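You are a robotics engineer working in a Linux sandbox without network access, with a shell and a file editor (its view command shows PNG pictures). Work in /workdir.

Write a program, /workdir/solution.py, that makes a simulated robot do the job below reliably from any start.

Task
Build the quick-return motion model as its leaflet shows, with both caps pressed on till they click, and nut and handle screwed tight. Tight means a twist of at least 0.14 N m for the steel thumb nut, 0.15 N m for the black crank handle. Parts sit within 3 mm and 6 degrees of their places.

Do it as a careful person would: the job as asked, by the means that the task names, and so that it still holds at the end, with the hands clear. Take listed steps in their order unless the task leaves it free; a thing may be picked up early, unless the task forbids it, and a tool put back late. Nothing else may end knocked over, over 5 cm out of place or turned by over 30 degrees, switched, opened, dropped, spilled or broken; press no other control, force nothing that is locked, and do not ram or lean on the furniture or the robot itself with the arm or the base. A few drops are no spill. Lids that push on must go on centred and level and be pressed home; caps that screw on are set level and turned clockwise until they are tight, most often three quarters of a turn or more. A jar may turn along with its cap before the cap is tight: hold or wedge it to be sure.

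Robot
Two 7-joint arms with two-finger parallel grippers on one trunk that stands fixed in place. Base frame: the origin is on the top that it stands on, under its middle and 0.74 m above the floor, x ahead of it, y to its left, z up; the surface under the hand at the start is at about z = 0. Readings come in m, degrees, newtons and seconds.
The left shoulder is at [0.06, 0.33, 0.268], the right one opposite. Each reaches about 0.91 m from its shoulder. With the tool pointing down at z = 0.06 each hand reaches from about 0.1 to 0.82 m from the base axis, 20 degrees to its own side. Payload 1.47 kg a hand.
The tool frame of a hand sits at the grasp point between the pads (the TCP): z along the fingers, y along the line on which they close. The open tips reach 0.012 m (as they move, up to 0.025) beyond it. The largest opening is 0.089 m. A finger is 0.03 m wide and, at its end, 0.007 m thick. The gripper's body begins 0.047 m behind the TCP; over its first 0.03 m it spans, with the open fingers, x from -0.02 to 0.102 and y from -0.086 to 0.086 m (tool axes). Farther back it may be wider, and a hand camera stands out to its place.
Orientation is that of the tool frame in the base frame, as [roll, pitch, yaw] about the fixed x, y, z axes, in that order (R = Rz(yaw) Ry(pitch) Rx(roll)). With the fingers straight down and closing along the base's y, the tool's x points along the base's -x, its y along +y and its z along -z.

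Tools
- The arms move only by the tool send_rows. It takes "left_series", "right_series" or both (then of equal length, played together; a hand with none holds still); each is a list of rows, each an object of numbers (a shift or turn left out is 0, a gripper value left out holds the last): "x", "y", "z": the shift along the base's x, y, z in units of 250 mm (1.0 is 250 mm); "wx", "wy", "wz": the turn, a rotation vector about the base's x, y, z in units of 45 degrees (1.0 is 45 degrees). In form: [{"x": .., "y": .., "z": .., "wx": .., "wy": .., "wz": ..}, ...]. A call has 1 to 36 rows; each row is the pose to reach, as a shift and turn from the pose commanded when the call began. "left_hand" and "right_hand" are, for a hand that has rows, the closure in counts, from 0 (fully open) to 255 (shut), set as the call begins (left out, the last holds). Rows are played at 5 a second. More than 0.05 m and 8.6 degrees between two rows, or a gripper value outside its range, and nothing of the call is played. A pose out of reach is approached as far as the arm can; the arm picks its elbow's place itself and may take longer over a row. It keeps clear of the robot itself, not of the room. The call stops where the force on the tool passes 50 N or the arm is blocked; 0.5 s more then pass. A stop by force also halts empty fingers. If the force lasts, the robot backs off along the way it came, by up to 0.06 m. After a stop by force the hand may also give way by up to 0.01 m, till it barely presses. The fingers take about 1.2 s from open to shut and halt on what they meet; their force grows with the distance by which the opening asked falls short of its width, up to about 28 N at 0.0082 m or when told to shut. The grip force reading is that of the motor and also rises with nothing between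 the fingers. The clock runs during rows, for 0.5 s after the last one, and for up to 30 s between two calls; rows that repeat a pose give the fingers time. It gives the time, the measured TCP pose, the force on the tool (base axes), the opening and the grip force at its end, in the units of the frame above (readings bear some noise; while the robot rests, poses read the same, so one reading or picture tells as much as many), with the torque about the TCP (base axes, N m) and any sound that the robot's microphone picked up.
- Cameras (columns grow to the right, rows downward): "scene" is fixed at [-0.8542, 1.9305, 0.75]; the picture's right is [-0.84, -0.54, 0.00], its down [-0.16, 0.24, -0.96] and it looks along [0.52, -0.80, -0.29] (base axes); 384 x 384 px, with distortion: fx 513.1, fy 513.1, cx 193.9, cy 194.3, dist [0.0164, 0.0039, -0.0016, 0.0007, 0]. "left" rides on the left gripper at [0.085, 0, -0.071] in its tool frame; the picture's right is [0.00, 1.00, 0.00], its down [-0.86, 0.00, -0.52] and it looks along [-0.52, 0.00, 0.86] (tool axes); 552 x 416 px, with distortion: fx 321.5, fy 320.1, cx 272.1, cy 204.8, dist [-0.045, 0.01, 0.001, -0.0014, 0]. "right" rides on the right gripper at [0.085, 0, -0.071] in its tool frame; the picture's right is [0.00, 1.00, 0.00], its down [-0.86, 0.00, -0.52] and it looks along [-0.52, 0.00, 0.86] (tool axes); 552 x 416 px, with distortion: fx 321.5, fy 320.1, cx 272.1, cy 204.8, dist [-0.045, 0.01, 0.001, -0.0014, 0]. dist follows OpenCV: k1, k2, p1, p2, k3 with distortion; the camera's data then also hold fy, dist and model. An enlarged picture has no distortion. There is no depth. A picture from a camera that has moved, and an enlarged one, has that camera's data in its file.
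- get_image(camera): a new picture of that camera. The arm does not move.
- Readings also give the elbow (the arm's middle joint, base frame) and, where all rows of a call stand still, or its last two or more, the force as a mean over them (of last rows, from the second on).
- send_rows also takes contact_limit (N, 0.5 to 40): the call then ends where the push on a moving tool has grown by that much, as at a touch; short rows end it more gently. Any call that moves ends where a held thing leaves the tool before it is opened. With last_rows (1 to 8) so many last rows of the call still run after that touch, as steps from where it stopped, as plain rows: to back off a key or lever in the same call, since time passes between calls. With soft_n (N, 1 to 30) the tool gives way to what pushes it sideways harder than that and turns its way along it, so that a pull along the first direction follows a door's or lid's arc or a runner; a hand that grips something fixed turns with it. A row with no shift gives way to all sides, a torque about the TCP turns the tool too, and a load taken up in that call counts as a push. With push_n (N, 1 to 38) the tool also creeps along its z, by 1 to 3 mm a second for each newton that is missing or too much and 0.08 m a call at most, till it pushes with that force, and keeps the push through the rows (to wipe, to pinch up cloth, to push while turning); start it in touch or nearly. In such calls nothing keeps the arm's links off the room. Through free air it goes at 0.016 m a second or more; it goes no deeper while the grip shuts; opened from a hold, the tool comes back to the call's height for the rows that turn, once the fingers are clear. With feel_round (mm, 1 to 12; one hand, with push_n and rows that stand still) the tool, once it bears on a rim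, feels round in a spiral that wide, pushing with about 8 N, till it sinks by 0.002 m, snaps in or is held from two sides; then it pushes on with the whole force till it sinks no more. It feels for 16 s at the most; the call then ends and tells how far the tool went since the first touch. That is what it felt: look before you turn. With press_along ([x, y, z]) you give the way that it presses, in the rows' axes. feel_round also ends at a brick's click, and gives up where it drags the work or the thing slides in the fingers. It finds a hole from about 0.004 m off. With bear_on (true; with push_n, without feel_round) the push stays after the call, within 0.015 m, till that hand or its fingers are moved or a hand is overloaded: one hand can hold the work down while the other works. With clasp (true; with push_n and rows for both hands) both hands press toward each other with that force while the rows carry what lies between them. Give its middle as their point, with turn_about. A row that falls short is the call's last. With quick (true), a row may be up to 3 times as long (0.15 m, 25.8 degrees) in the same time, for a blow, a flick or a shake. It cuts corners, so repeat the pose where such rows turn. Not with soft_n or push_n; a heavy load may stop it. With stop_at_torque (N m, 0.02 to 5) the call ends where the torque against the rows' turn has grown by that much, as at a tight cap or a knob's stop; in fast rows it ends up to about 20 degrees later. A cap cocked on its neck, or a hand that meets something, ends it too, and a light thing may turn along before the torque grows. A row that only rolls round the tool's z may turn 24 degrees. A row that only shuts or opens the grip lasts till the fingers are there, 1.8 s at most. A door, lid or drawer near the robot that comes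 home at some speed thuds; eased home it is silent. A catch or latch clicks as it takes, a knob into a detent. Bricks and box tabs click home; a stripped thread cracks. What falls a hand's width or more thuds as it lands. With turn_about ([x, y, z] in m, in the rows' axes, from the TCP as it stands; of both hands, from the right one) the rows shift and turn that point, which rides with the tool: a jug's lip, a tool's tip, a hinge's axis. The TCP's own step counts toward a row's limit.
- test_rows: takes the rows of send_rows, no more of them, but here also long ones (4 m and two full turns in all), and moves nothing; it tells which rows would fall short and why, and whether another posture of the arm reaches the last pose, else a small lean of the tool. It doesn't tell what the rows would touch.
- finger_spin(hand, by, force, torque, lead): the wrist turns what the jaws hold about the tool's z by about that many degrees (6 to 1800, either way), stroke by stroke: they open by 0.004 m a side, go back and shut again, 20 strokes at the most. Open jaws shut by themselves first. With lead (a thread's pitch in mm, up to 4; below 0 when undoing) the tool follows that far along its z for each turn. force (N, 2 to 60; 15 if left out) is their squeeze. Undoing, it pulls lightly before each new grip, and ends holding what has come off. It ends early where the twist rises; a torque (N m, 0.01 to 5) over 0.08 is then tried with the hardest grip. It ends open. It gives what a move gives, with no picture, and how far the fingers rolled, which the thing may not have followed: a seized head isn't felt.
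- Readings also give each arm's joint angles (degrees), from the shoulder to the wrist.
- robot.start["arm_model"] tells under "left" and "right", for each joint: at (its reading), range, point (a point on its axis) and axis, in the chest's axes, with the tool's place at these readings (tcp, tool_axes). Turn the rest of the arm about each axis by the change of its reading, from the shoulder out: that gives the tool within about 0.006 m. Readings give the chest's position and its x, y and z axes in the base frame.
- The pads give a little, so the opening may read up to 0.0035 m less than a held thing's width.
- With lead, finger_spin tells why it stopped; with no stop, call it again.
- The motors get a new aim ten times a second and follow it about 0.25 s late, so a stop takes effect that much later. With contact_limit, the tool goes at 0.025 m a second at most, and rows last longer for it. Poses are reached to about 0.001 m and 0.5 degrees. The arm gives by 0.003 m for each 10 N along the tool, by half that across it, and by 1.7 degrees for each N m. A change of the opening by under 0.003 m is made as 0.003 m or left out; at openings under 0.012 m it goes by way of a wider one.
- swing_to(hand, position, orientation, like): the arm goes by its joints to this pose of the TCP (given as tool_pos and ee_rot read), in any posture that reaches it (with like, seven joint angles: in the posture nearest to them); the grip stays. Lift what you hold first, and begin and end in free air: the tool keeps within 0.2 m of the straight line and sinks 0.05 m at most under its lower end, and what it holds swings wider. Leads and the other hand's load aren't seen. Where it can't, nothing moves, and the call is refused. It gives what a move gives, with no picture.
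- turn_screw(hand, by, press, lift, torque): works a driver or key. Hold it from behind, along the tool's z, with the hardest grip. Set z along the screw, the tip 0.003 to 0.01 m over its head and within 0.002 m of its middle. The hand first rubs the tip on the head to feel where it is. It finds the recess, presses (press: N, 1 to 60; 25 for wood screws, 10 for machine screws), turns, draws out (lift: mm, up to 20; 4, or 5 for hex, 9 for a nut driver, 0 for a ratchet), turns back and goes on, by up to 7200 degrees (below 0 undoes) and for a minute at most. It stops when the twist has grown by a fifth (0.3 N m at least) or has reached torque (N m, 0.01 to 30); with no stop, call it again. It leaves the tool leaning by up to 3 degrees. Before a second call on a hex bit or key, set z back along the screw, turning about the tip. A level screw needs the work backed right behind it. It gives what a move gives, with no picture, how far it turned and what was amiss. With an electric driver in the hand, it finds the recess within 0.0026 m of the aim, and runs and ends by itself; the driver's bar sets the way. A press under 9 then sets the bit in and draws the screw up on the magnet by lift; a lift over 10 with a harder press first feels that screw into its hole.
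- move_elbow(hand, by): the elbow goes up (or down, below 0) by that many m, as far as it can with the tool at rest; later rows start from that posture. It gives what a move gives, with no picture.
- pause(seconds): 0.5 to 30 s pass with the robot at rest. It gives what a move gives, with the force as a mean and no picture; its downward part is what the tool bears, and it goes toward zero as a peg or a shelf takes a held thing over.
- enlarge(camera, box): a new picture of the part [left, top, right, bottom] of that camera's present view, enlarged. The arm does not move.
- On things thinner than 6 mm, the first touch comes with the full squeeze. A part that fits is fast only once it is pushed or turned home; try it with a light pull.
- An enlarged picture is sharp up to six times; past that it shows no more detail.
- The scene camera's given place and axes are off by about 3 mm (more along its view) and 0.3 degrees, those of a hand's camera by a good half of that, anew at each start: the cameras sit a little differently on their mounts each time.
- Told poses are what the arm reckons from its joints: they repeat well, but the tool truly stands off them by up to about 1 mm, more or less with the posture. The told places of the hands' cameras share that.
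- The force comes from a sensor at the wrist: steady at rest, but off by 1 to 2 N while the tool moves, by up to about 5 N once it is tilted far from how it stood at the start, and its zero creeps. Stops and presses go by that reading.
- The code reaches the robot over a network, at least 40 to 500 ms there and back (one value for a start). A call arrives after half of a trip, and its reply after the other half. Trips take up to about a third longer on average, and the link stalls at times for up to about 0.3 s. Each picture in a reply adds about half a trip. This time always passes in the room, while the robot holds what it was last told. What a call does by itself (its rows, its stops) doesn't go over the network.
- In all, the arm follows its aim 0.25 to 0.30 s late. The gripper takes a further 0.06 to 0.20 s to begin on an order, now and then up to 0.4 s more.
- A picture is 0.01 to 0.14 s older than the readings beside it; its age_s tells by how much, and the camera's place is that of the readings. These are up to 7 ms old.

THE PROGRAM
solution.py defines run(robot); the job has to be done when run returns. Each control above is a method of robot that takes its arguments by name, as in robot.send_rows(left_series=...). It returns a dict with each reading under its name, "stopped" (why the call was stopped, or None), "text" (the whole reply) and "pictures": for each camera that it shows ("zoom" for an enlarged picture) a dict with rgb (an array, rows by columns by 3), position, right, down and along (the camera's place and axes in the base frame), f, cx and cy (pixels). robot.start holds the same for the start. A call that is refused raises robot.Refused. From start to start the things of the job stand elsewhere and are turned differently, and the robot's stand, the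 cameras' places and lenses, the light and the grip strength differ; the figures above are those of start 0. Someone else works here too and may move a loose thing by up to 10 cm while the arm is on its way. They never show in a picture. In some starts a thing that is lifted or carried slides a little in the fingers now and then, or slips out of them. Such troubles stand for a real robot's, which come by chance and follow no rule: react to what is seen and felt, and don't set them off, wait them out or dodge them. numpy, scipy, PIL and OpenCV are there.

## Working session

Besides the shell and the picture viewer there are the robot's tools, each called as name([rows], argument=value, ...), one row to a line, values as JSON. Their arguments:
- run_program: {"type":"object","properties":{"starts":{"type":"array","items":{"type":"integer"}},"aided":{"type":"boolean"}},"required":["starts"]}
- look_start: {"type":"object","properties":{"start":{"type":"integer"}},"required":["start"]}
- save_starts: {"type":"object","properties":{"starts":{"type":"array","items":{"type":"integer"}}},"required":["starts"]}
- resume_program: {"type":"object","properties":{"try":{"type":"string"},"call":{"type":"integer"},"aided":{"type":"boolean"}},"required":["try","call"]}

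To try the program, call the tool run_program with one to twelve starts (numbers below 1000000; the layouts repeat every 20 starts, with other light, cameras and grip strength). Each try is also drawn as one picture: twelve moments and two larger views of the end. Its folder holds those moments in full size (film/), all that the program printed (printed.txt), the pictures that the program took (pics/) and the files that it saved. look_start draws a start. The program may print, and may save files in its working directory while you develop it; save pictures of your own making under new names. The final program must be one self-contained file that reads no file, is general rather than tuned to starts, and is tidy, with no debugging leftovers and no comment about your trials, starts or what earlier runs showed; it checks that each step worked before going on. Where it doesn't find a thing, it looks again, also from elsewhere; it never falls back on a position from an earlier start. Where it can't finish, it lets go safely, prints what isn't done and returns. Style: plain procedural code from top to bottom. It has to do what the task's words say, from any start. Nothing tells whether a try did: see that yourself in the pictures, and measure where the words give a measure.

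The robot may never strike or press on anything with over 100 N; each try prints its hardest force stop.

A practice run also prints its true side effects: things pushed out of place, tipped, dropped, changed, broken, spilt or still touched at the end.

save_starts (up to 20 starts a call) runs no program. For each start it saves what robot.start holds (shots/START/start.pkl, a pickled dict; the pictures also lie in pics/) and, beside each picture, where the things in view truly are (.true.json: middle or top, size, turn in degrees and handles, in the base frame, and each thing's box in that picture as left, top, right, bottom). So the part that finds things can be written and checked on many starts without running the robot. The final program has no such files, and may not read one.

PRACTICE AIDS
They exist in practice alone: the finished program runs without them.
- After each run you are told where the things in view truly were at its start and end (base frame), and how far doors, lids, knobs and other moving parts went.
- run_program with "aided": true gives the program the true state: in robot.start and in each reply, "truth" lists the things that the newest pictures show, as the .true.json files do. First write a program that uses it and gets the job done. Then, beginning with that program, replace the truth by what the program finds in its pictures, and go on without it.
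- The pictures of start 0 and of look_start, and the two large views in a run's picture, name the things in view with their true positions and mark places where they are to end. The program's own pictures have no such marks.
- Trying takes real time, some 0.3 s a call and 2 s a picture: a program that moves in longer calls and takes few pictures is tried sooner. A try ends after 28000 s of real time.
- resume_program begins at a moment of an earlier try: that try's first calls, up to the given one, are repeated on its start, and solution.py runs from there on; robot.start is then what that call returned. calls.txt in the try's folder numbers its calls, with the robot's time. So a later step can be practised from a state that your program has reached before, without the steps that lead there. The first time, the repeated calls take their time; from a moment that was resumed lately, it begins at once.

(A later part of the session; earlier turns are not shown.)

View /workdir/v/a.png

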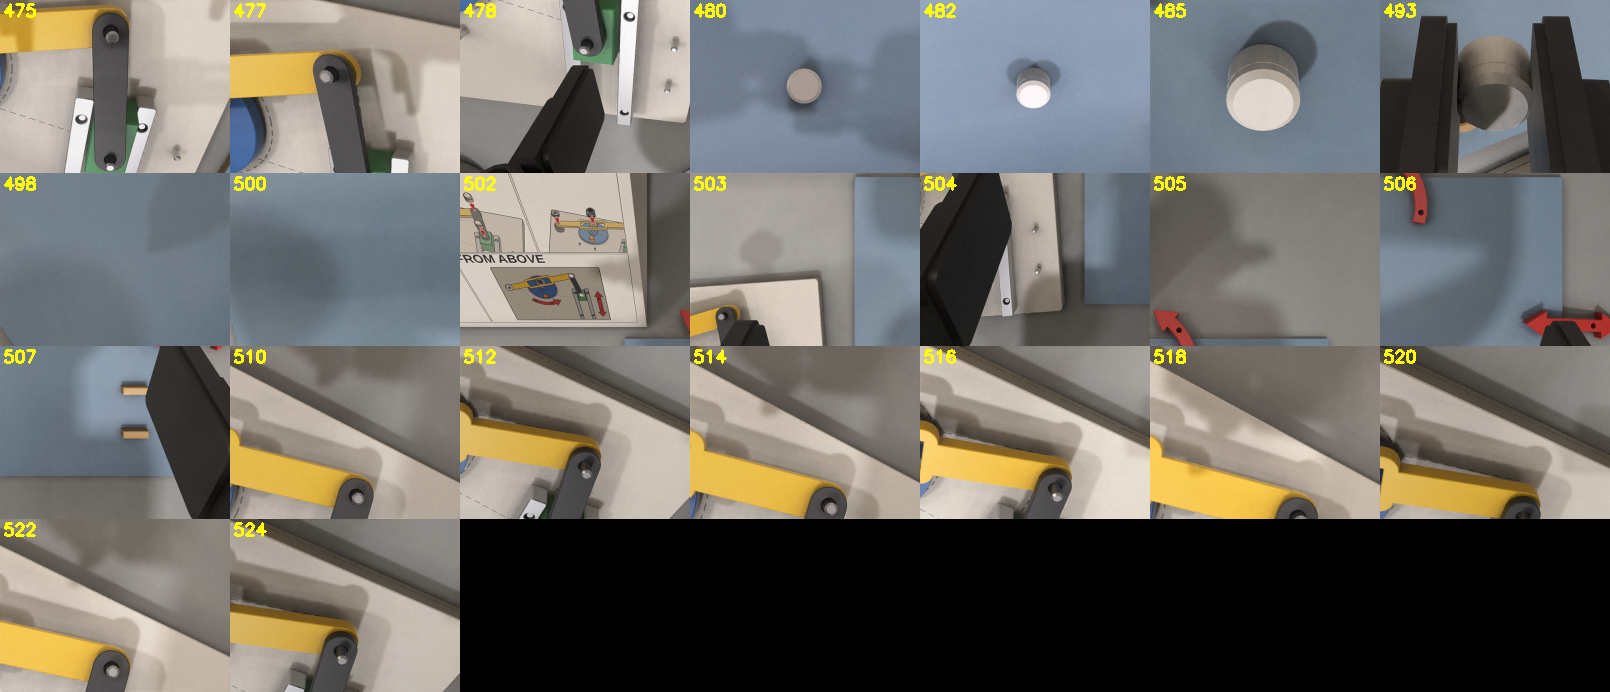

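```bash
cd /workdir; cat src/70_job.py
```

```text
# ---------------------------------------------------------------- the seats on the motion board

STEPS = ((WHEEL, 0), (PIN, 0), (ARM, 0), (BLOCK, 0), (RAIL, 0), (RAIL, 1), (RAM, 0), (LINK, 0), (CAP, 0), (CAP, 1),
         (HANDLE, 0), (NUT, 0), (DOUBLE_ARROW, 0), (CURVED_ARROW, 0))


def placed(cell, kind):
    return [thing for thing in cell.things if thing.placed and thing.kind is kind]


def open_steps(cell):
    """The steps of the leaflet that are still to do, in its order."""
    return [(kind, number) for kind, number in STEPS if len(placed(cell, kind)) <= number]


def seat_of(cell, kind, number):
    """Where the part belongs, as things now stand.

    marks: the points that decide the place; bases: the parts that carry them; depth: how far the part goes down
    from the first touch; lean: how far the tool may lean; short: how far the part may slide down by itself;
    proud: how high it stands till it is made fast; play: how far it may lie off along its own axes;
    sag, slant: how much lower and how far turned it may look while it is loose;
    entry, cant: the shift and turn with which it is first set on; hold_down: the force that steadies the slotted arm;
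    release: how far the fingers open to let go.
    """
    def seat(at, level, angle, marks, depth, bases=(), **special):
        usual = dict(lean=32, short=2, proud=0, play=(0, 0, 0), sag=0, slant=5, entry=np.zeros(3), cant=np.eye(3),
                     hold_down=0, release=6)
        return Record(pose=cell.board.pose @ pose((*at, level), turn(Z, angle)), depth=depth, **usual | special,
                      marks=place(cell.board.pose, [(*spot, z) for spot, z in marks]),
                      bases=[thing for base in bases for thing in placed(cell, base)])

    def spot_on(base, point):
        return place(inverse(cell.board.pose) @ placed(cell, base)[0].pose, point)[:2]

    on_board, fastener = cell.board.pose[:3, :2], dict(lean=8, short=0, play=(5, 5, 0), slant=10)
    if kind is WHEEL:
        return seat(AXLE, WHEEL_LEVEL, 90, [(AXLE, 33), (TIMING_HOLE, BOARD_TOP)], 16)
    if kind is PIN:
        hole = spot_on(WHEEL, (-33, 0, 8))
        return seat(TIMING_HOLE, 8, 0, [(hole, 27), (AXLE, 37)], 19, [WHEEL], lean=47, short=13,
                    entry=on_board @ (hole - TIMING_HOLE))
    if kind is RAIL:
        x = RAIL_TRACKS[number]
        return seat((x, RAIL_MIDDLE), BOARD_TOP, 90, [((x, RAIL_MIDDLE + y), 26) for y in (-48, 48)], 12)
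    if kind is DOUBLE_ARROW:
        pegs = [(np.add(ARROW_PLACE, (0, y)), 23) for y in (-22, 22)]
        return seat(ARROW_PLACE, BOARD_TOP, 90, pegs, 9, lean=47, short=4)
    if kind is CURVED_ARROW:
        return seat(AXLE, BOARD_TOP, 0, [(polar(64, angle, AXLE), 23) for angle in (-125, -80)], 9, short=4, release=4)
    if kind is NUT:
        return seat(PIVOT, 45, 0, [(PIVOT, 53)], 10, proud=8, **fastener)
    crank = spot_on(WHEEL, (CRANK, 0, 38))
    if kind is ARM:
        return seat(PIVOT, ARM_LEVEL, heading(crank - PIVOT), [(PIVOT, 53), (crank, 53)], 20, [WHEEL])
    if kind is HANDLE:
        return seat(crank, 47, 0, [(crank, 54)], 10, [WHEEL], proud=3, **fastener)
    tip = spot_on(ARM, (ARM_LENGTH, 0, 23))
    if kind is BLOCK:
        return seat(crank, ARM_LEVEL, heading(tip - PIVOT), [(crank, 53)], 20, [WHEEL, ARM], lean=17, short=5)
    ram = np.array([RAM_TRACK, 0]) if kind is RAM else spot_on(RAM, (0, 0, 44))
    linked = np.array([ram[0], tip[1] - np.sqrt(LINK_LENGTH ** 2 - (ram[0] - tip[0]) ** 2)])
    if kind is RAM:
        marks = [(tip, 57)] + [((x, linked[1]), 30) for x in RAIL_TRACKS]
        return seat(linked, BOARD_TOP, 90, marks, 14, [ARM], short=6, play=(10, 0, 0))
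    if kind is LINK:
        return seat((tip + linked) / 2, LINK_LEVEL, heading(tip - linked), [(tip, 57), (ram, 57)], 17, [ARM, RAM],
                    entry=on_board @ (ram - linked), cant=turn(np.cross(on_board @ unit(tip - linked), Z), 4.5),
                    hold_down=15, sag=4, slant=9)
    cap = fastener | dict(proud=2, lean=32 if len(cell.spots) > 3 else 8)  # a leaning hand is the last resort
    if number == 0:
        return seat(tip, 52, 0, [(tip, 57)], 8, [ARM, LINK], hold_down=34, **cap)
    return seat(ram, 52, 0, [(ram, 57)], 8, [RAM], **cap)


def nearest_place(seat, frame):
    """The seat's pose, slid toward the frame as far as its play allows."""
    return seat.pose @ pose(np.clip(place(inverse(seat.pose), frame[:3, 3]), np.negative(seat.play), seat.play))


def sits_on(seat, thing, distance):
    """Whether the part lies within the distance of its seat."""
    frame = nearest_place(seat, thing.pose)
    sag = np.clip(place(frame, thing.kind.model.centre)[2] - middle_of(thing)[2], 0, seat.sag)
    return same_pose(thing.kind, shifted(thing.pose, sag * Z), frame, distance, seat.slant)


def fit_built(thing, frame, views, others):
    """The merit and the pose of a fitted part that stood at the frame, and may have slid or turned since."""
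    model, best = thing.kind.model, (-1, frame)
    spreads = ((2, 2, 1), (0.15, 0.15, 0.5)) if thing.kind is BOARD else ((1, 1, 0.7), (0.4, 0.4, 1.5))
    for step in (0, -1, 1, -2, 2, -3, 3, -4, 4)[:1 if thing.kind is BOARD else None]:
        guess = frame @ (pose(3 * step * X) if thing.kind is RAM else pose(axes=turn(Z, step * 100 / model.radius)))
        fit = refine(model, guess, views, (2, 1, 0.5, 0.3), others, belief(guess, *spreads))
        best = max(best, (support(model, fit, views, others).edges - 0.04 * (step != 0), fit), key=lambda pair: pair[0])
        if best[0] > 0.6:
            break
    return best


def refit_assembly(cell, bases, views):
    """Fits the motion board and the given parts on it to the views; tells whether they are as expected.

    If the part that was fitted last is amiss, its step is opened again.
    """
    built = [thing for thing in standing(cell) if thing.placed or thing is cell.board]

    def fit_all(shift):
        poses, merits = {thing: shifted(thing.pose, shift) for thing in built}, []
        for thing in [cell.board] + bases:
            others = [(other.kind.model, poses[other]) for other in built if other is not thing and other.placed]
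            merit, frame = fit_built(thing, poses[thing], views, others)
            change = frame @ inverse(poses[thing])
            poses.update({other: change @ poses[other] for other in (built if thing is cell.board else [thing])})
            merits.append(merit)
        return merits[1:] or merits, poses

    merits, poses = fit_all(np.zeros(3))
    if np.mean(merits) < 0.45:
        merits, poses = max([(merits, poses)] + [fit_all(shift) for shift in (3 * X, -3 * X, 3 * Y, -3 * Y)],
                            key=lambda fit: np.mean(fit[0]))
    if min(merits) > 0.28:
        for thing, frame in poses.items():
            thing.pose = frame
    elif len(bases) > 1 and bases[-1] is cell.latest and merits[0] > 0.45:
        cell.latest.placed = False
    return min(merits) > 0.28


def views_of_seat(cell, hand, tool, marks, margin):
    """Two pictures of the marks from poses near the given one of the tool."""
    ahead, options = unit(tool[:3, 0] * (1, 1, 0)), []
    points = (marks[:, None] + 6 * np.array([X, -X, Y, -Y, Z / 2, -Z])).reshape(-1, 3)
    for x, y, z in itertools.product(range(-75, 76, 25), (0, -25, 25, -45, 45, -70, 70), (20, 45, 75)):
        stop = shifted(tool, x * ahead + y * np.cross(Z, ahead) + z * Z)
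        options.append((1.5 * share_in_view(hand, stop, points) - np.linalg.norm((x, y, z)) / 300, hand, stop))
    return two_views(cell, options, marks, margin, 4.5)


def true_up(cell):
    """Notes the wheel and the slotted arm as on their axles, from which their fits may have drifted."""
    for kind, at, level in ((WHEEL, AXLE, WHEEL_LEVEL), (ARM, PIVOT, ARM_LEVEL)):
        for thing in placed(cell, kind):
            thing.pose = pose(place(cell.board.pose, (*at, level)), thing.pose[:3, :3])


def find_board_again(cell):
    x, y = cell.board.pose[:2, 3]
    for spots in ([(x + 50, y - 90, 0), (x + 50, y + 90, 0)], [(380, cell.middle + y, 20) for y in (-250, 0, 250)]):
        if find_board(cell, overviews(cell, spots)):
            return True
    return False


# ---------------------------------------------------------------- fitting the parts

FASTENERS, SCREWED, TIGHT, PITCH = (CAP, NUT, HANDLE), (NUT, HANDLE), 0.22, 1.0


def lenient(seat):
    """The seat with more leeway for the hand."""
    return altered(seat, short=seat.short + 2, lean=seat.lean + 6)


def seating_now(cell, hand, seat):
    """The way to seat the part as it is held, with more leeway than when the grasp was chosen."""
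    return seating(hand, hand.load.kind, hand.in_hand, hand.grip_width, lenient(seat),
                   surroundings(standing(cell), seat.pose[:3, 3]), reach_checker(cell))


def canted(seat, tool):
    return turned_about(tool, seat.pose[:3, 3], seat.cant)


def line_up(cell, hand, number):
    """Brings the held part to just above its seat; gives the seat and the tool's pose at it, or None."""
    def tool_at_seat():
        return seat.pose @ way.alike @ inverse(hand.in_hand)

    kind = hand.load.kind
    seat = seat_of(cell, kind, number)
    way = seating_now(cell, hand, seat)
    if way is None:
        return None
    views = views_of_seat(cell, hand, shifted(tool_at_seat(), seat.depth * Z), seat.marks, 24)
    if len(views) < 2:
        return None
    if not refit_assembly(cell, seat.bases, views):
        find_board_again(cell)
        return None
    if kind is BLOCK and not sits_on(seat_of(cell, ARM, 0), seat.bases[-1], 2.5):
        seat.bases[-1].placed = False  # the slot has swung off the crank pin
        return None
    seat = seat_of(cell, kind, number)
    above = seat.entry + (seat.depth + 5) * Z
    if not travel(cell, hand, shifted(tool_at_seat(), above + 10 * Z), tool_at_seat()):
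        return None
    measure_load(cell, hand)
    way = seating_now(cell, hand, seat)
    if way is None:
        return None
    tool, seat.short = tool_at_seat(), way.short
    if turn_size(tool[:3, :3] @ hand.tool[:3, :3].T) > 3 \
            and not travel(cell, hand, shifted(tool, above + 10 * Z), tool):
        return None
    return (seat, tool) if adjust(cell, hand, shifted(canted(seat, tool), above)) else None


def wiggle(cell, hand, angle):
    """Turns the held part a little about its axis and back, pressing it lightly down."""
    axes, middle = hand.tool[:3, :3], place(hand.tool @ hand.in_hand, (0, 0, 0))
    move(cell, hand, turned_about(hand.tool, middle, turn(Z, angle)), 1, push_n=3, press_along=[0, 0, -1],
         stop_at_torque=0.08)
    move(cell, hand, turned_about(hand.tool, middle, axes @ hand.tool[:3, :3].T), 1, rest=8, push_n=4,
         press_along=[0, 0, -1])


def probe(cell, hand, goal, shifts):
    """Lowers the held part to the goal, shifted by the first of the shifts with which it doesn't land on something.

    It gives that shift, or None.
    """
    rise = (hand.tool[2, 3] - goal[2, 3]) * Z
    for shift in shifts:
        if np.any(shift):
            adjust(cell, hand, shifted(goal, shift + rise))
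        if advance(cell, hand, shifted(goal, shift), -Z, 20, 6) < 1.6:
            return shift
        adjust(cell, hand, shifted(goal, shift + rise))
    return None


def set_in(cell, hand, seat, tool):
    """Starts a part that joins two things: it enters the one that can move, and draws it into line with the other."""
    along, across = 1.7 * seat.pose[:3, :2].T
    shifts = [0 * along, along, -along, 2 * along, -2 * along]
    first = probe(cell, hand, shifted(canted(seat, tool), seat.entry + 13 * Z),
                  shifts[:3] + [across, -across] + shifts[3:])
    if first is None:
        return False
    adjust(cell, hand, shifted(canted(seat, tool), first + 13 * Z))
    if hand.load.kind is LINK:
        second = probe(cell, hand, shifted(canted(seat, tool), first + 8 * Z), shifts)
        return second is not None and adjust(cell, hand, shifted(tool, first + second + 8 * Z))
    return True


def slide_on(cell, hand, seat, tool):
    """Lowers the held part onto its seat, feeling for it if it catches; tells whether it went on.

    The pins that take the link and the caps give way to feeling, so for them a fresh look is tried first.
    """
    def height():
        return hand.tool[2, 3] - tool[2, 3] - seat.short - seat.proud

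    kind = hand.load.kind
    if (kind is LINK or np.linalg.norm(seat.entry) > 0.4) and not set_in(cell, hand, seat, tool):
        return False
    advance(cell, hand, shifted(tool, (seat.short - 2) * Z), -Z, 30, 5)
    for _ in range(2):
        if height() > 2:
            press(cell, hand, 10, 10)
        if height() > 3 and (kind not in (LINK, CAP) or cell.misses > 1):
            press(cell, hand, 10, 1, feel_round=3)
    for angle in (8, -8) if kind is BLOCK else ():
        if -0.5 < height() < 4:
            wiggle(cell, hand, angle)
    return height() < 2.5


def steady_arm(cell, hand, seat):
    """Has the other hand bear on the slotted arm beside its pivot, so that it can't tip when its far end is pressed."""
    helper, way = other_hand(cell, hand), seating_now(cell, hand, seat)
    joints = reach(cell, hand, seat.pose @ way.alike @ inverse(hand.in_hand), hand.width, spare=SPARE)
    angle = None if joints is None else steadying(hand, joints, hand.width, helper, bearing_postures(cell, helper))
    if angle is None or not travel(cell, helper, bearing_pose(cell, angle, HOVER), bearing_pose(cell, angle, 0), 1):
        return False
    if not refit_assembly(cell, [], [look(cell, helper, place(cell.board.pose, [(*PIVOT, 40)]), 50, 3.5)]):
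        find_board_again(cell)
        return False
    set_fingers(cell, helper, 0)
    helper.bearing = True
    if not adjust(cell, helper, bearing_pose(cell, angle, 30)):
        return False
    advance(cell, helper, bearing_pose(cell, angle, -2), -Z, 14, 8)
    for force in (8, 15, 22, 27, 31, 34):
        if force <= seat.hold_down:
            bear_down(cell, helper, force)
    return abs(helper.tool[2, 3] - bearing_pose(cell, angle, 0)[2, 3]) < 3 and helper.force[2] > seat.hold_down - 8


def press_on(cell, hand, seat):
    """Presses on the top of a cap with the finger tips till it clicks; tells whether it did."""
    lean = 15 * round(np.degrees(np.arcsin(hand.tool[2, 0])) / 15) * (seat.lean > 15)
    top = tips_at(place(seat.pose, (0, 0, 13)), pointing_down(heading(hand.tool[:3, 0]), lean))
    move(cell, hand, shifted(hand.tool, 28 * Z), 5)
    set_fingers(cell, hand, 0)
    if adjust(cell, hand, shifted(top, 10 * Z)):
        hand.bearing = True
        advance(cell, hand, shifted(top, -2 * Z), -Z, 14, 4)
        for force in (8, 12, 16, 20, 24, 28, 31, 34, 37):
            if "snap" not in cell.heard:
                bear_down(cell, hand, force)
    return "snap" in cell.heard


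def screw_on(cell, hand, seat):
    """Turns the held nut or handle down; tells whether it got tight, and notes whether the strokes were cut short."""
    level = (seat.pose @ inverse(hand.in_hand))[2, 3]
    release(hand)
    for _ in range(6):
        reply = take_readings(cell, cell.robot.finger_spin(hand=hand.name, by=1800, force=25, torque=TIGHT, lead=PITCH))
        if reply["stopped"] or hand.tool[2, 3] < level - 3:
            break
    tight = "torque" in str(reply["stopped"])
    cell.cut_short = bool(reply["stopped"]) and not tight
    return tight


def make_fast(cell, hand, seat):
    """Lets go of the part on its seat, screwing or pressing it home if it is a fastener; tells whether it is fast."""
    kind = hand.load.kind
    fast = kind not in SCREWED or screw_on(cell, hand, seat)
    let_go(cell, hand, hand.grip_width + seat.release)
    fast = press_on(cell, hand, seat) if kind is CAP else fast
    lift_off(cell, hand)
    return fast


def true_pose(cell, thing, frame, views):
    """The pose of a part on the model that the views bear out best, from the given one upward, and its merit."""
    model, others = thing.kind.model, screens(cell, thing)
    guesses = [shifted(frame, rise * Z) for rise in (0, 4, 8, 13)]
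    if model.radius > 30:
        guesses += [turned_about(frame, place(frame, (end, *model.centre[1:])),
                                 turn(frame[:3, 1], side * 450 / model.radius))
                    for end, side in zip(model.bounds[:, 0], (-0.5, 0.5))]
    guesses += [frame @ pose(x * X) for x in (-7, -3.5, 3.5, 7) if thing.kind is RAM]
    fits = [refine(model, guess, views, (2, 1, 0.5, 0.3), others, belief(guess, (2, 2, 2), (2, 2, 3)))
            for guess in guesses]
    merits = [support(model, fit, views, others).edges - 0.03 * (number > 0) for number, fit in enumerate(fits)]
    return fits[np.argmax(merits)], max(merits)


def check_seated(cell, hand, thing, seat):
    """Looks whether the part sits on its seat, and notes where; one that felt tight has the benefit of the doubt."""
    kind = thing.kind
    points = place(seat.pose, kind.cloud[::len(kind.cloud) // 9])
    views = views_of_seat(cell, hand, shifted(hand.tool, -45 * Z), points, 8)
    thing.pose, merit = true_pose(cell, thing, seat.pose, views) if len(views) == 2 else (seat.pose, 0)
    if merit < 0.3:
        thing.pose = seat.pose
        return kind in FASTENERS
    if not sits_on(seat, thing, 2.8):
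        return False
    frame, others = nearest_place(seat, thing.pose), screens(cell, thing)
    thing.pose = refine(kind.model, frame, views, (2, 1, 0.5, 0.3), others,
                        belief(frame, (1.5, 1.5, 0.1), (0.1, 0.1, 2)))
    return True


def judge(cell, hand, thing, seat, fast):
    """Notes whether the part that the hand has let go is in its place; the click vouches for a cap."""
    if fast or thing.kind in SCREWED:
        thing.pose = seat.pose
        thing.placed = (thing.kind is CAP or check_seated(cell, hand, thing, seat)) and fast


def attach(cell, hand, number):
    """Puts the held part on; gives its seat, or None if it didn't go on."""
    aim = line_up(cell, hand, number)
    if aim is None:
        return None
    seat, tool = aim
    cell.heard = ""
    if slide_on(cell, hand, seat, tool) or "snap" in cell.heard:
        return seat
    cell.misses += 1
    move(cell, hand, shifted(hand.tool, (seat.depth + 20) * Z), 4)
    measure_load(cell, hand)
    return None


def install(cell, hand, number):
    """Fits the held part, with the other hand's help where it is needed."""
    thing, helper = hand.load, other_hand(cell, hand)
    seat = seat_of(cell, thing.kind, number)
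    seat = attach(cell, hand, number) if not seat.hold_down or steady_arm(cell, hand, seat) else None
    fast = seat is not None and make_fast(cell, hand, seat)
    if helper.bearing:
        lift_off(cell, helper)
    if seat is not None:
        judge(cell, hand, thing, seat, fast)


def is_on_thread(thing, seat):
    return (thing.kind in SCREWED and thing.pose is not None
            and same_pose(thing.kind, thing.pose, nearest_place(seat, thing.pose), 10, 15))


def lies_on_model(cell, thing):
    return not (thing.placed or thing.kind.fixed) and over_model(standing(cell), middle_of(thing)[None])[0]


def uncover(cell, thing):
    """Takes the last fitted part off again to get at one that has dropped in among the others; tells whether it did."""
    done = [step for step in STEPS if step not in open_steps(cell)]
    if not lies_on_model(cell, thing) or not done or done[-1][0] not in (ARM, RAIL, RAM, LINK):
        return False
    seat = seat_of(cell, *done[-1])
    cover = min(placed(cell, done[-1][0]), key=lambda part: np.linalg.norm((part.pose - seat.pose)[:3, 3]))
    plan = plan_pick(cell, cover, seat)
    if plan is None or not grip(cell, cover, plan):
        return False
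    cover.placed = False
    lift(cell, plan.hand)
    return True


def fetch(cell, thing, seat):
    """Finds the part and picks it up, or frees it if it can't be picked up; tells whether anything could be done.

    A nut or handle on its thread is turned on if that was cut short, and else taken off again.
    """
    if not (is_on_thread(thing, seat) and sum(hand.fumbles for hand in cell.hands) < 3) and not locate(cell, thing):
        return False
    if thing.kind not in FASTENERS and sits_on(seat, thing, 2.2):
        thing.pose, thing.placed = nearest_place(seat, thing.pose), True
        return True
    plan = plan_pick(cell, thing, lenient(seat) if len(cell.spots) > 3 else seat)
    if not cell.cramped and (plan is None or plan.hand.fumbles) and \
            min(np.linalg.norm((middle_of(thing) - hand.points[0])[:2]) for hand in cell.hands) < 260:
        cell.cramped = True
        plan = plan_pick(cell, thing, seat)
    if plan is None:
        return any(remedy(cell, thing) for remedy in ((shove, uncover) if len(cell.shoved) < 4 else (uncover, shove)))
    hand = plan.hand
    if not grip(cell, thing, plan):
        hand.fumbles += 1
    elif is_on_thread(thing, seat) and cell.cut_short:
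        judge(cell, hand, thing, seat, make_fast(cell, hand, seat))
    else:
        if is_on_thread(thing, seat):
            undone = cell.robot.finger_spin(hand=hand.name, by=-1800, force=40, torque=2 * TIGHT, lead=-PITCH)
            take_readings(cell, undone)
        lift(cell, hand)
    return True


def next_move(cell, thing, number):
    """Does what the part's state calls for; tells whether anything could be done.

    Another part that lies loose on the model is taken away first.
    """
    hand, seat = holder_of(cell, thing), seat_of(cell, thing.kind, number)
    stray = next((other for other in standing(cell) if other is not thing and lies_on_model(cell, other)), None)
    busy = next((arm for arm in cell.hands if arm.load is not None and (arm is not hand or stray is not None)), None)
    if busy is not None:
        put_down(cell, busy)
    elif stray is not None:
        return fetch(cell, stray, altered(seat, lean=-np.inf))
    elif hand is None:
        return fetch(cell, thing, seat)
    elif seating_now(cell, hand, seat) is not None:
        install(cell, hand, number)
    elif abs(hand.in_hand[1, 2]) < 0.5 or not hand_over(cell, hand, seat):
        put_down(cell, hand)
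    return True


def fit_part(cell, kind, number):
    """Fetches a part of the kind and fits it, trying again after a mishap; tells whether the work can go on."""
    thing = min((thing for thing in cell.things if thing.kind is kind and not thing.placed),
                key=lambda thing: thing.pose is None)
    cell.misses, cell.spots, cell.shoved, cell.cramped, cell.cut_short = 0, [], [], False, False
    for hand in cell.hands:
        hand.fumbles = 0
    standstills = 0
    for attempt in range(30):
        true_up(cell)
        for hand in cell.hands if attempt % 6 == 0 or standstills else ():
            hand.shunned.clear()
        try:
            standstills += not next_move(cell, thing, number)
        except Slip as slip:
            clear_after_slip(cell, *slip.args)
        except cell.robot.Refused:
            continue
        if (kind, number) not in open_steps(cell)[:1]:
            cell.latest = thing if thing.placed else None
            return True
        if standstills == 3:
            break
    return False


def clear_away(cell):
    """Puts down what a hand still holds, and takes both hands back from the work."""
    for hand in sorted(cell.hands, key=lambda hand: not hand.bearing):
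        hand.shunned.clear()
        with contextlib.suppress(Slip, cell.robot.Refused):
            if hand.bearing:
                lift_off(cell, hand)
            for _ in range(4):
                if hand.load is not None:
                    put_down(cell, hand)
            for goal in parking_poses(hand):
                if travel(cell, hand, goal):
                    break


def run(robot):
    cell = new_cell(robot)
    if take_stock(cell):
        for _ in range(2 * len(STEPS)):
            if not open_steps(cell) or not fit_part(cell, *open_steps(cell)[0]):
                break
    clear_away(cell)
    if open_steps(cell):
        print("Not fitted:", ", ".join(kind.name for kind, _ in open_steps(cell)))
    else:
        print("The model is built: both caps clicked, and the nut and the handle are tight.")
```

```bash
cd /workdir; cat src/45_travel.py src/65_handle.py
```

```text
# ---------------------------------------------------------------- getting about

ASIDE = ((0, 110, 70), (90, 60, 110), (40, 240, 140))
PARKING = ((400, 340, 320), (350, 500, 320), (220, 620, 320), (330, 340, 440), (60, 700, 330), (470, 400, 420))


def standing(cell):
    """The things whose place is known and that no hand holds."""
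    return [thing for thing in cell.things if thing.pose is not None and all(thing is not h.load for h in cell.hands)]


def screens(cell, thing):
    """The models and poses of the fitted parts, which may hide some of the thing."""
    return [(other.kind.model, other.pose) for other in standing(cell) if other.placed and other is not thing]


def surroundings(things, near=None):
    """What a hand must not touch, all or near a point: points on the things, and the boards as slabs."""
    points = np.vstack([np.zeros((0, 3))] + [place(thing.pose, thing.kind.cloud) for thing in things])
    return Record(points=points if near is None else points[np.linalg.norm(points - near, axis=1) < 190],
                  slabs=[(inverse(thing.pose), thing.kind.slab[None])
                         for thing in things if thing.kind.slab is not None])


def boxes_gap(around, frame, boxes):
    """How far boxes in the frame stay from the table and the surroundings; 10 stands for more."""
    corners = place(frame, box_corners(boxes).reshape(-1, 3))
    gap = min([10.0, corners[:, 2].min()] + [box_gaps(slab, place(back, corners)).min() for back, slab in around.slabs])
    points = place(inverse(frame), around.points[around.points[:, 2] > corners[:, 2].min() - gap])
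    for group in (boxes[:6], boxes[6:]):
        if gap > 0 and len(group):
            near = points[((points > group[:, 0].min(0) - gap) & (points < group[:, 1].max(0) + gap)).all(1)]
            gap = min(gap, box_gaps(group, near).min(initial=gap))
    return gap


def hand_gap(around, tool, width, margin=0.0):
    """How far the hand stays from the surroundings when it is grown sideways by the margin."""
    return boxes_gap(around, tool, hand_boxes(round(width)) + np.array([[-margin, -margin, 0], [margin, margin, 0]]))


def is_free(around, hand, tool, margin):
    """Whether the hand and what it holds keep the margin from the surroundings."""
    if hand.load is not None:
        frame, kind = tool @ hand.in_hand, hand.load.kind
        lowest = place(frame, kind.cloud[::10])[:, 2].min()
        points = place(inverse(frame), around.points[around.points[:, 2] > lowest - margin])
        if lowest < BOARD_TOP + margin or inside(kind.model.bodies, points, 2.9).any():
            return False
    return hand_gap(around, tool, hand.width) > margin


def steps_between(first, last):
    count = 2 + int(np.abs((last - first) * (1, 1, 1, 1, 0.5, 0.5, 0.5)).max() / 3)
    return np.linspace(first, last, count + 1)[1:]


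def way_is_clear(cell, hand, around, first, last):
    """Whether the arm can go by its joints from one posture to the other, past the other arm if that has to stay."""
    other, top = other_hand(cell, hand), around.points[:, 2].max(initial=60) + 20
    margin = min(4.0, room_gap(cell, hand, hand.joints, hand.width) - 1)
    for joints in steps_between(first, last):
        tool = arm_chain(hand, joints)[0]
        if room_gap(cell, hand, joints, hand.width) < margin or \
                (other.bearing and arms_gap(hand, joints, other, other.joints) < APART / 2) or \
                (hand_points(hand, tool, hand.width)[:, 2].min() < top and not is_free(around, hand, tool, 3)):
            return False
    return True


def detours(hand, tool, joints):
    """Stops out from the arm's base, above the pose and toward the arm's own side, in the same posture.

    They come as lists of (tool pose, joint angles).
    """
    lowest, out = hand_points(hand, tool, hand.width)[:, 2].min(), (tool[:3, 3] - hand.points[0]) * (1, 1, 0)
    shifts = [120 * unit(out) + 50 * Z] * bool(np.linalg.norm(out) < 200)
    shifts += [(level - lowest) * Z for level in (110, 200, 290) if level > lowest + 10]
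    vias = [shifted(tool, shift) for shift in shifts + [(x, y * hand.outward, z) for x, y, z in ASIDE]]
    stops = [(via, posture(hand, via, joints)) for via in vias]
    return [[]] + [[stop] for stop in stops if stop[1] is not None]


def routes(cell, hand, goal, joints):
    """Clear ways to the goal, the most direct first, as lists of (tool pose, joint angles)."""
    around = surroundings(standing(cell))

    @functools.cache
    def is_clear(first, last):
        return way_is_clear(cell, hand, around, np.array(first), np.array(last))

    def ways():
        yield []
        leaves, comes = detours(hand, hand.tool, hand.joints), detours(hand, goal, joints)
        for i, k in sorted(itertools.product(range(len(leaves)), range(len(comes))), key=sum)[1:]:
            yield leaves[i] + comes[k]
        for (x, y, z), yaw in itertools.product(((370, 150, 260), (380, 300, 380)), (0, 70, -70)):
            station = pose((x, y * hand.outward, z), pointing_down(yaw))
            for leave, come in itertools.product(leaves[:3], comes[:3]):
                yield leave + [(station, posture(hand, station, rough_posture(hand, station)))] + come

    for vias in ways():
        postures = [hand.joints] + [angles for _, angles in vias] + [joints]
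        if all(angles is not None for angles in postures) and \
                all(is_clear(tuple(a), tuple(b)) for a, b in zip(postures, postures[1:])):
            yield vias + [(goal, joints)]


def postures_along(hand, way):
    stops = [hand.joints] + [joints for _, joints in way]
    return [joints for a, b in zip(stops, stops[1:]) for joints in steps_between(a, b)[::-2]]


def parking_poses(hand):
    return [pose((x, y * hand.outward, z), pointing_down(heading((x - 60, (y - 330) * hand.outward))))
            for x, y, z in PARKING]


def back_away(cell, hand):
    """Shifts the tool a little, unturned, to where its arm is farther from the other; tells whether it did."""
    other, around = other_hand(cell, hand), surroundings(standing(cell))

    def gap(joints):
        return arms_gap(hand, joints, other, other.joints)

    goals = [shifted(hand.tool, shift) for shift in itertools.product((-80, 0, 80), (-80, 0, 80), (0, 60))]
    stops = [(goal, posture(hand, goal, hand.joints)) for goal in goals]
    for goal, joints in sorted((stop for stop in stops if stop[1] is not None), key=lambda stop: -gap(stop[1])):
        if gap(joints) > gap(hand.joints) + 15 \
                and min(map(gap, steps_between(hand.joints, joints))) > gap(hand.joints) - 3 \
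                and way_is_clear(cell, hand, around, hand.joints, joints):
            return follow(cell, hand, [(goal, joints)])
    return False


def make_room(cell, hand, postures):
    """Parks the other arm if it is in the way of these postures; tells whether they are free."""
    other = other_hand(cell, hand)

    def gap(other_joints):
        return min(arms_gap(hand, joints, other, other_joints) for joints in postures)

    if other.bearing or gap(other.joints) > 25:
        return True
    while arms_gap(hand, hand.joints, other, other.joints) < 90 and back_away(cell, other):
        continue
    stops = [(goal, reach(cell, other, goal, other.width, margin=20)) for goal in parking_poses(other)]
    stops = [(min(gap(joints), 70), goal, joints) for goal, joints in stops if joints is not None]
    for room, goal, joints in sorted(stops, key=lambda stop: -stop[0]):
        for way in itertools.islice(routes(cell, other, goal, joints), 12 * (room > 25)):
            if min(arms_gap(other, angles, hand, hand.joints) for angles in postures_along(other, way)) > \
                    min(15, arms_gap(other, other.joints, hand, hand.joints) - 3) and follow(cell, other, way):
                return True
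    return False


def cut_up(hand, goal, joints):
    """The leg to the goal as stops between which the tool keeps near a straight line.

    For a wider sweep the robot would pick a route of its own, blind to the room; with a load, it turns its wrist
    over only bit by bit.
    """
    def is_direct(first, last):
        swept, line = points[first:last], np.linspace(points[first], points[last], 20)
        bends = postures[first:last + 1, 5]
        return (np.linalg.norm(swept[:, None] - line, axis=2).min(1).max() < 160
                and swept[:, 2].min() > line[:, 2].min() - 35
                and (not turns_over or np.abs(bends).min() > 25 or last - first < 4))

    postures = np.vstack([hand.joints, steps_between(hand.joints, joints)])
    tools = np.array([arm_chain(hand, angles)[0] for angles in postures])
    points, end, at, stops = tools[:, :3, 3], len(postures) - 1, 0, []
    turns_over = hand.load is not None and min(hand.joints[5], joints[5]) < 0
    while not is_direct(at, end):
        at = max(step for step in range(at + 1, end) if is_direct(at, step))
        stops.append((tools[at], postures[at]))
    return stops + [(goal, joints)]


def follow(cell, hand, way):
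    """Swings the arm from stop to stop; a short leg that it won't swing is gone gently in a straight line."""
    for goal, joints in (stop for leg in way for stop in cut_up(hand, *leg)):
        try:
            stopped = swing(cell, hand, goal, joints)["stopped"]
        except cell.robot.Refused:
            stopped = (not is_close(hand, goal) or np.abs(joints - hand.joints)[:5].max() > 40
                       or move(cell, hand, goal, 5, contact_limit=8)["stopped"])
        if stopped:
            return False
    return np.linalg.norm(hand.tool[:3, 3] - way[-1][0][:3, 3]) < 5


def travel(cell, hand, goal, final=None, width=None):
    """Takes the tool to the goal through free air; tells whether it got there. A posture that fails is shunned.

    The posture suits the final pose, if one is given, to which the tool is to go on with that width of opening.
    """
    final, stops = (goal, []) if final is None else (final, [(goal, hand.width), (final @ BACK, hand.width)])
    for _ in range(3):
        joints, began = reach(cell, hand, final, width or hand.width, stops=stops), hand.joints
        if joints is None:
            break
        for way in itertools.islice(routes(cell, hand, goal, posture(hand, goal, joints)), 6):
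            if make_room(cell, hand, postures_along(hand, way)) and follow(cell, hand, way):
                return True
            if np.abs(hand.joints - began).max() > 1:
                break
        hand.shunned.append(joints)
    return False


# ---------------------------------------------------------------- picking up and putting down

def adjust(cell, hand, goal):
    """A small, exact move by the joints."""
    joints = posture(hand, goal, hand.joints, slack=1)
    return joints is not None and follow(cell, hand, [(goal, joints)])


def advance(cell, hand, goal, way, slow, force):
    """Goes along the way till level with the goal, the last slow mm gently, or till the force is met.

    It tells how much is left.
    """
    def left():
        return (goal[:3, 3] - hand.tool[:3, 3]) @ way

    if left() < slow + 3 \
            or not move(cell, hand, shifted(hand.tool, (left() - slow) * way), 4, contact_limit=force)["stopped"]:
        move(cell, hand, shifted(hand.tool, left() * way), 1, contact_limit=force)
    return left()


def press(cell, hand, force, rows, **options):
    """Pushes straight down with the force for so many rows."""
    return move(cell, hand, hand.tool, rest=rows - 1, push_n=force, press_along=[0, 0, -1], **options)


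def bear_down(cell, hand, force):
    """Pushes down with the finger tips and keeps the push, giving way sideways so as to drag nothing along."""
    press(cell, hand, force, 7, soft_n=1.5, bear_on=True)


def let_go(cell, hand, width):
    release(hand)
    set_fingers(cell, hand, width)


def withdraw(cell, hand, distance=HOVER):
    move(cell, hand, hand.tool @ pose((0, 0, -distance)), 12)


def lift_off(cell, hand):
    """Raises the empty hand clear of what it has touched, and opens it."""
    if hand.bearing:
        adjust(cell, hand, shifted(hand.tool, 1.5 * Z))  # a move by the joints takes the push off without dragging
    hand.bearing = False
    move(cell, hand, shifted(hand.tool, 25 * Z), 5)
    move(cell, hand, hand.tool @ BACK, 15, width=OPEN, rest=2)


def clear_after_slip(cell, thing):
    """Frees the hands after the part has slipped out; it counts as lying where it was last held."""
    if not over_model(standing(cell), middle_of(thing)[None])[0] or middle_of(thing)[2] > 80:
        thing.pose = shifted(thing.pose, -Z * height_over_floor(standing(cell), thing.kind, thing.pose))
    for hand in cell.hands:
        if hand.tool[2, 3] < 110:
            lift_off(cell, hand)
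        elif hand.width < OPEN - 5:
            set_fingers(cell, hand, OPEN)


def measure_load(cell, hand):
    """Measures from a picture how the part sits between the fingers.

    One picture tells little about distance, so a part that isn't where it was gripped is taken to have slid down.
    """
    model, width = hand.load.kind.model, round(hand.width)
    points = place(hand.in_hand, hand.load.kind.cloud[::10])
    view = photograph(cell, hand, place(hand.tool, points[np.abs(points[:, 0]) < 80]), 8, 4.5)
    view.camera, view.covers = hand.mount, [(finger_model(width), FINGER_FRAME)]
    for box in hand_boxes(width)[2:8]:
        blank_out(view, box_corners(box), 1)
    down = unit(-hand.tool[2, :3] * (1, 0, 1))

    def fit_from(guess, reaches, shifts, turns):
        prior = belief(hand.gripped, shifts, turns, np.c_[np.cross(Y, down), Y, down])
        frame = refine(model, guess, [view], reaches, prior=prior)
        return support(model, frame, [view]).edges, frame

    merit, best = fit_from(hand.in_hand, (1.2, 0.6, 0.35, 0.25), (0.6, 0.2, 1.2), (0.7, 1.5, 0.7))
    pads = Z * (finger_tip(width) - 5)
    for drop, pitch in itertools.product((0, 2.5, 5, 9), (-12, 0, 12) if merit < 0.45 else (0,)):
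        guess = shifted(turned_about(hand.gripped, pads, turn(Y, pitch)), drop * down)
        other, frame = fit_from(guess, (2.5, 1.2, 0.6, 0.35, 0.25), (0.5 + model.radius / 30, 0.3, 5), (1.5, 8, 1.5))
        if other > merit + 0.05:
            merit, best = other - 0.04, frame
    hand.in_hand = best


def grip(cell, thing, plan):
    """Closes the fingers on the part as planned; tells whether they hold it."""
    hand, model, others = plan.hand, thing.kind.model, screens(cell, thing)
    if not travel(cell, hand, thing.pose @ plan.frame @ BACK, thing.pose @ plan.frame, plan.opening):
        return False
    points = place(thing.pose, thing.kind.cloud[::10])
    view = look(cell, hand, points[np.linalg.norm(points - hand.tool[:3, 3], axis=1) < 110], 10, 4)
    frame = refine(model, thing.pose, [view], (2.5, 1.2, 0.6, 0.3), others, belief(thing.pose, (2, 2, 0.4), (1, 1, 2)))
    if support(model, frame, [view], others).edges < 0.25:
        return False
    thing.pose, goal = frame, frame @ plan.frame
    set_fingers(cell, hand, plan.opening)
    left = advance(cell, hand, goal, goal[:3, 2], 6, 5) if adjust(cell, hand, goal @ BACK) else HOVER
    if left < 3:
        if abs(hand.force[2]) > 2.5:
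            withdraw(cell, hand, 1)
        missed = place(inverse(hand.tool), goal[:3, 3]) * (1, 0, 1)
        set_fingers(cell, hand, 0)
        if -5 < hand.width - plan.width < 2:
            hand.load, hand.grip_width, hand.squeezed = thing, plan.width, hand.width
            hand.in_hand = hand.gripped = pose(missed) @ inverse(plan.frame)
            return True
        set_fingers(cell, hand, plan.opening)
    withdraw(cell, hand)
    set_fingers(cell, hand, OPEN)
    return False


def lift(cell, hand):
    move(cell, hand, shifted(hand.tool, 25 * Z), 3)
    move(cell, hand, shifted(hand.tool, 55 * Z), 12)
    measure_load(cell, hand)


def hand_over(cell, giver, seat):
    """Passes a part that is held by its top and bottom faces to the other hand; tells whether that hand got it."""
    thing = giver.load
    way = offering(giver, thing.kind, giver.in_hand, giver.grip_width, reach_checker(cell))
    if way is None or not travel(cell, giver, way.tool):
        return False
    release(giver)
    giver.bearing = True
    plan = plan_pick(cell, thing, seat)
    taken = plan is not None and grip(cell, thing, plan)
    giver.bearing = False
    if not taken:
        giver.load = thing
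        return False
    set_fingers(cell, giver, giver.grip_width + 30)
    withdraw(cell, giver, 70)
    set_fingers(cell, giver, OPEN)
    lift(cell, plan.hand)
    return True


def contacts_for(points, on_edge):
    """Where the shut finger tips can start to move these points along x: rows of (cost, place, run-up).

    They push at the side after a run-up, or, with none, drag at the top.
    """
    top, rows = points[points[:, 2] > points[:, 2].max() - 1].mean(0), []
    for aside in (0, -9, 9):
        met = points[np.abs(points[:, 1] - aside) < 17]
        levels = np.linspace(met[:, 2].min() + 2.5, met[:, 2].max() - 3.5, 3)[2 * on_edge:]
        rows += [(abs(aside) / 3 + 2 * rise, (met[:, 0].min() - 16, aside, level), 9)
                 for rise, level in enumerate(levels)]
        rows += [] if on_edge else [(abs(aside) / 3 + 14, top + (ahead, aside, 0.5), 0) for ahead in (0, 7)]
    return rows


def tips_at(point, axes):
    """The pose of the tool with these axes that puts the lowest edge or face of its shut finger tips at the point."""
    return pose(point - axes @ (finger_tip(0) * Z - (15.5, 7, 0) * np.sign(axes[2].round(3))), axes)


def strokes_for(cell, thing, others):
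    """Strokes that take a part to where it has more room, or topple one on edge; the most promising first.

    Close to one of the robot's feet the tool may lean away from it.
    """
    centre, points = middle_of(thing) * (1, 1, 0), place(thing.pose, thing.kind.cloud[::3])
    clutter, floor = clutter_map(cell, others), floor_under(others, points).min()
    out, strokes = from_feet(cell, centre), []
    on_edge = bool(abs(thing.pose[2, 2]) < 0.5 and np.ptp(points[:, 2]) > 1.4 * np.ptp(thing.kind.cloud[:, 2]))
    leaning = [turn(np.cross(Z, out), lean) @ pointing_down(heading(out) + yaw)
               for lean in (30, 45) for yaw in (0, 90, -90) if np.linalg.norm(out) < 170]
    for angle, length in itertools.product(range(0, 360, 15), (26, 48)):
        way, upright = turn(Z, angle) @ X, [pointing_down(angle + 90), pointing_down(angle - 90)]
        now, *rooms = [clutter.query((points + run * way)[:, :2])[0].min() for run in np.linspace(0, length, 5)]
        if floor_under(others, points + length * way).max() > floor or \
                not (on_edge or (rooms[-1] > 4 and min(rooms) > min(now, 3) - 1)):
            continue
        merit = (min(rooms[-1], 25) - 10 * (min(rooms) < now - 1) + min(np.linalg.norm(out + length * way), 170)
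                 + 90 * on_edge * abs(way @ thing.pose[:3, 2]) - length / 5
                 - sum(20 for spot in cell.shoved if np.linalg.norm(centre + length * way - spot) < 15))
        for cost, at, run_up in contacts_for((points - centre) @ turn(Z, angle), on_edge):
            for hand, axes in itertools.product(cell.hands, upright + leaning * (run_up == 0)):
                first = tips_at(centre + turn(Z, angle) @ at, axes)
                awkward = 5 * wrist_cost(hand, first) + 8 * (np.linalg.norm((centre - hand.points[0])[:2]) < 170)
                strokes.append(Record(cost=cost + awkward - merit, hand=hand, first=first, way=way, run_up=run_up,
                                      last=shifted(first, (length + run_up) * way)))
    return sorted(strokes, key=lambda stroke: stroke.cost)


def shove(cell, thing):
    """Shifts a part that no grasp suits with the shut fingers; tells whether there was a way to."""
    others, can_reach = [other for other in standing(cell) if other is not thing], reach_checker(cell)
    around = surroundings(others, middle_of(thing))
    for stroke in strokes_for(cell, thing, others):
        hand, first, last = stroke.hand, stroke.first, stroke.last
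        if all(hand_gap(around, between(first, last, share), 0, 1) > 1.5 for share in (0, 0.33, 0.67, 1)) \
                and can_reach(hand, first, 0) and can_reach(hand, last, 0) \
                and travel(cell, hand, first @ BACK, first, 1):
            cell.shoved.append(middle_of(thing) * (1, 1, 0))
            set_fingers(cell, hand, 0)
            if advance(cell, hand, first, first[:3, 2], 6, 5) < 2:
                if stroke.run_up:
                    move(cell, hand, last, 1, contact_limit=6)
                else:
                    press(cell, hand, 4, 8)
                    move(cell, hand, shifted(hand.tool, (last - first)[:3, 3]), 1, push_n=4, press_along=[0, 0, -1])
                gone = (hand.tool - first)[:3, 3] @ stroke.way - stroke.run_up
                thing.pose = shifted(thing.pose, max(gone, 0) * stroke.way)
                move(cell, hand, shifted(hand.tool, -stroke.run_up / 3 * stroke.way + Z), 3)
            lift_off(cell, hand)
            return True
    return False


def put_down(cell, hand):
    """Puts the held part down on a free spot, turned toward upright as far as the hand can; tells whether it could."""
    thing, width, can_reach = hand.load, hand.grip_width, reach_checker(cell)
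    spot = free_spot(cell, thing)
    around = surroundings(standing(cell), spot)
    cell.spots.append(spot)
    for tilt in (90, 90, 180) if thing.kind is PIN else (0, 0, 0, 90, 180):
        for alike in thing.kind.alike[::len(thing.kind.alike) // 2] if thing.kind.flips else [np.eye(4)]:
            way = laying(hand, thing.kind, hand.in_hand @ alike, width, tilt, spot, around, can_reach)
            if way is not None and travel(cell, hand, shifted(way.tool, HOVER * Z), way.tool):
                advance(cell, hand, way.tool, -Z, 8, 4)
                let_go(cell, hand, width + 12)
                if abs(hand.tool[2, 1]) < 0.3:  # a rolled hand has a finger under the part
                    move(cell, hand, shifted(hand.tool, 8 * Z), 3)
                withdraw(cell, hand)
                set_fingers(cell, hand, OPEN)
                return True
    return False
```

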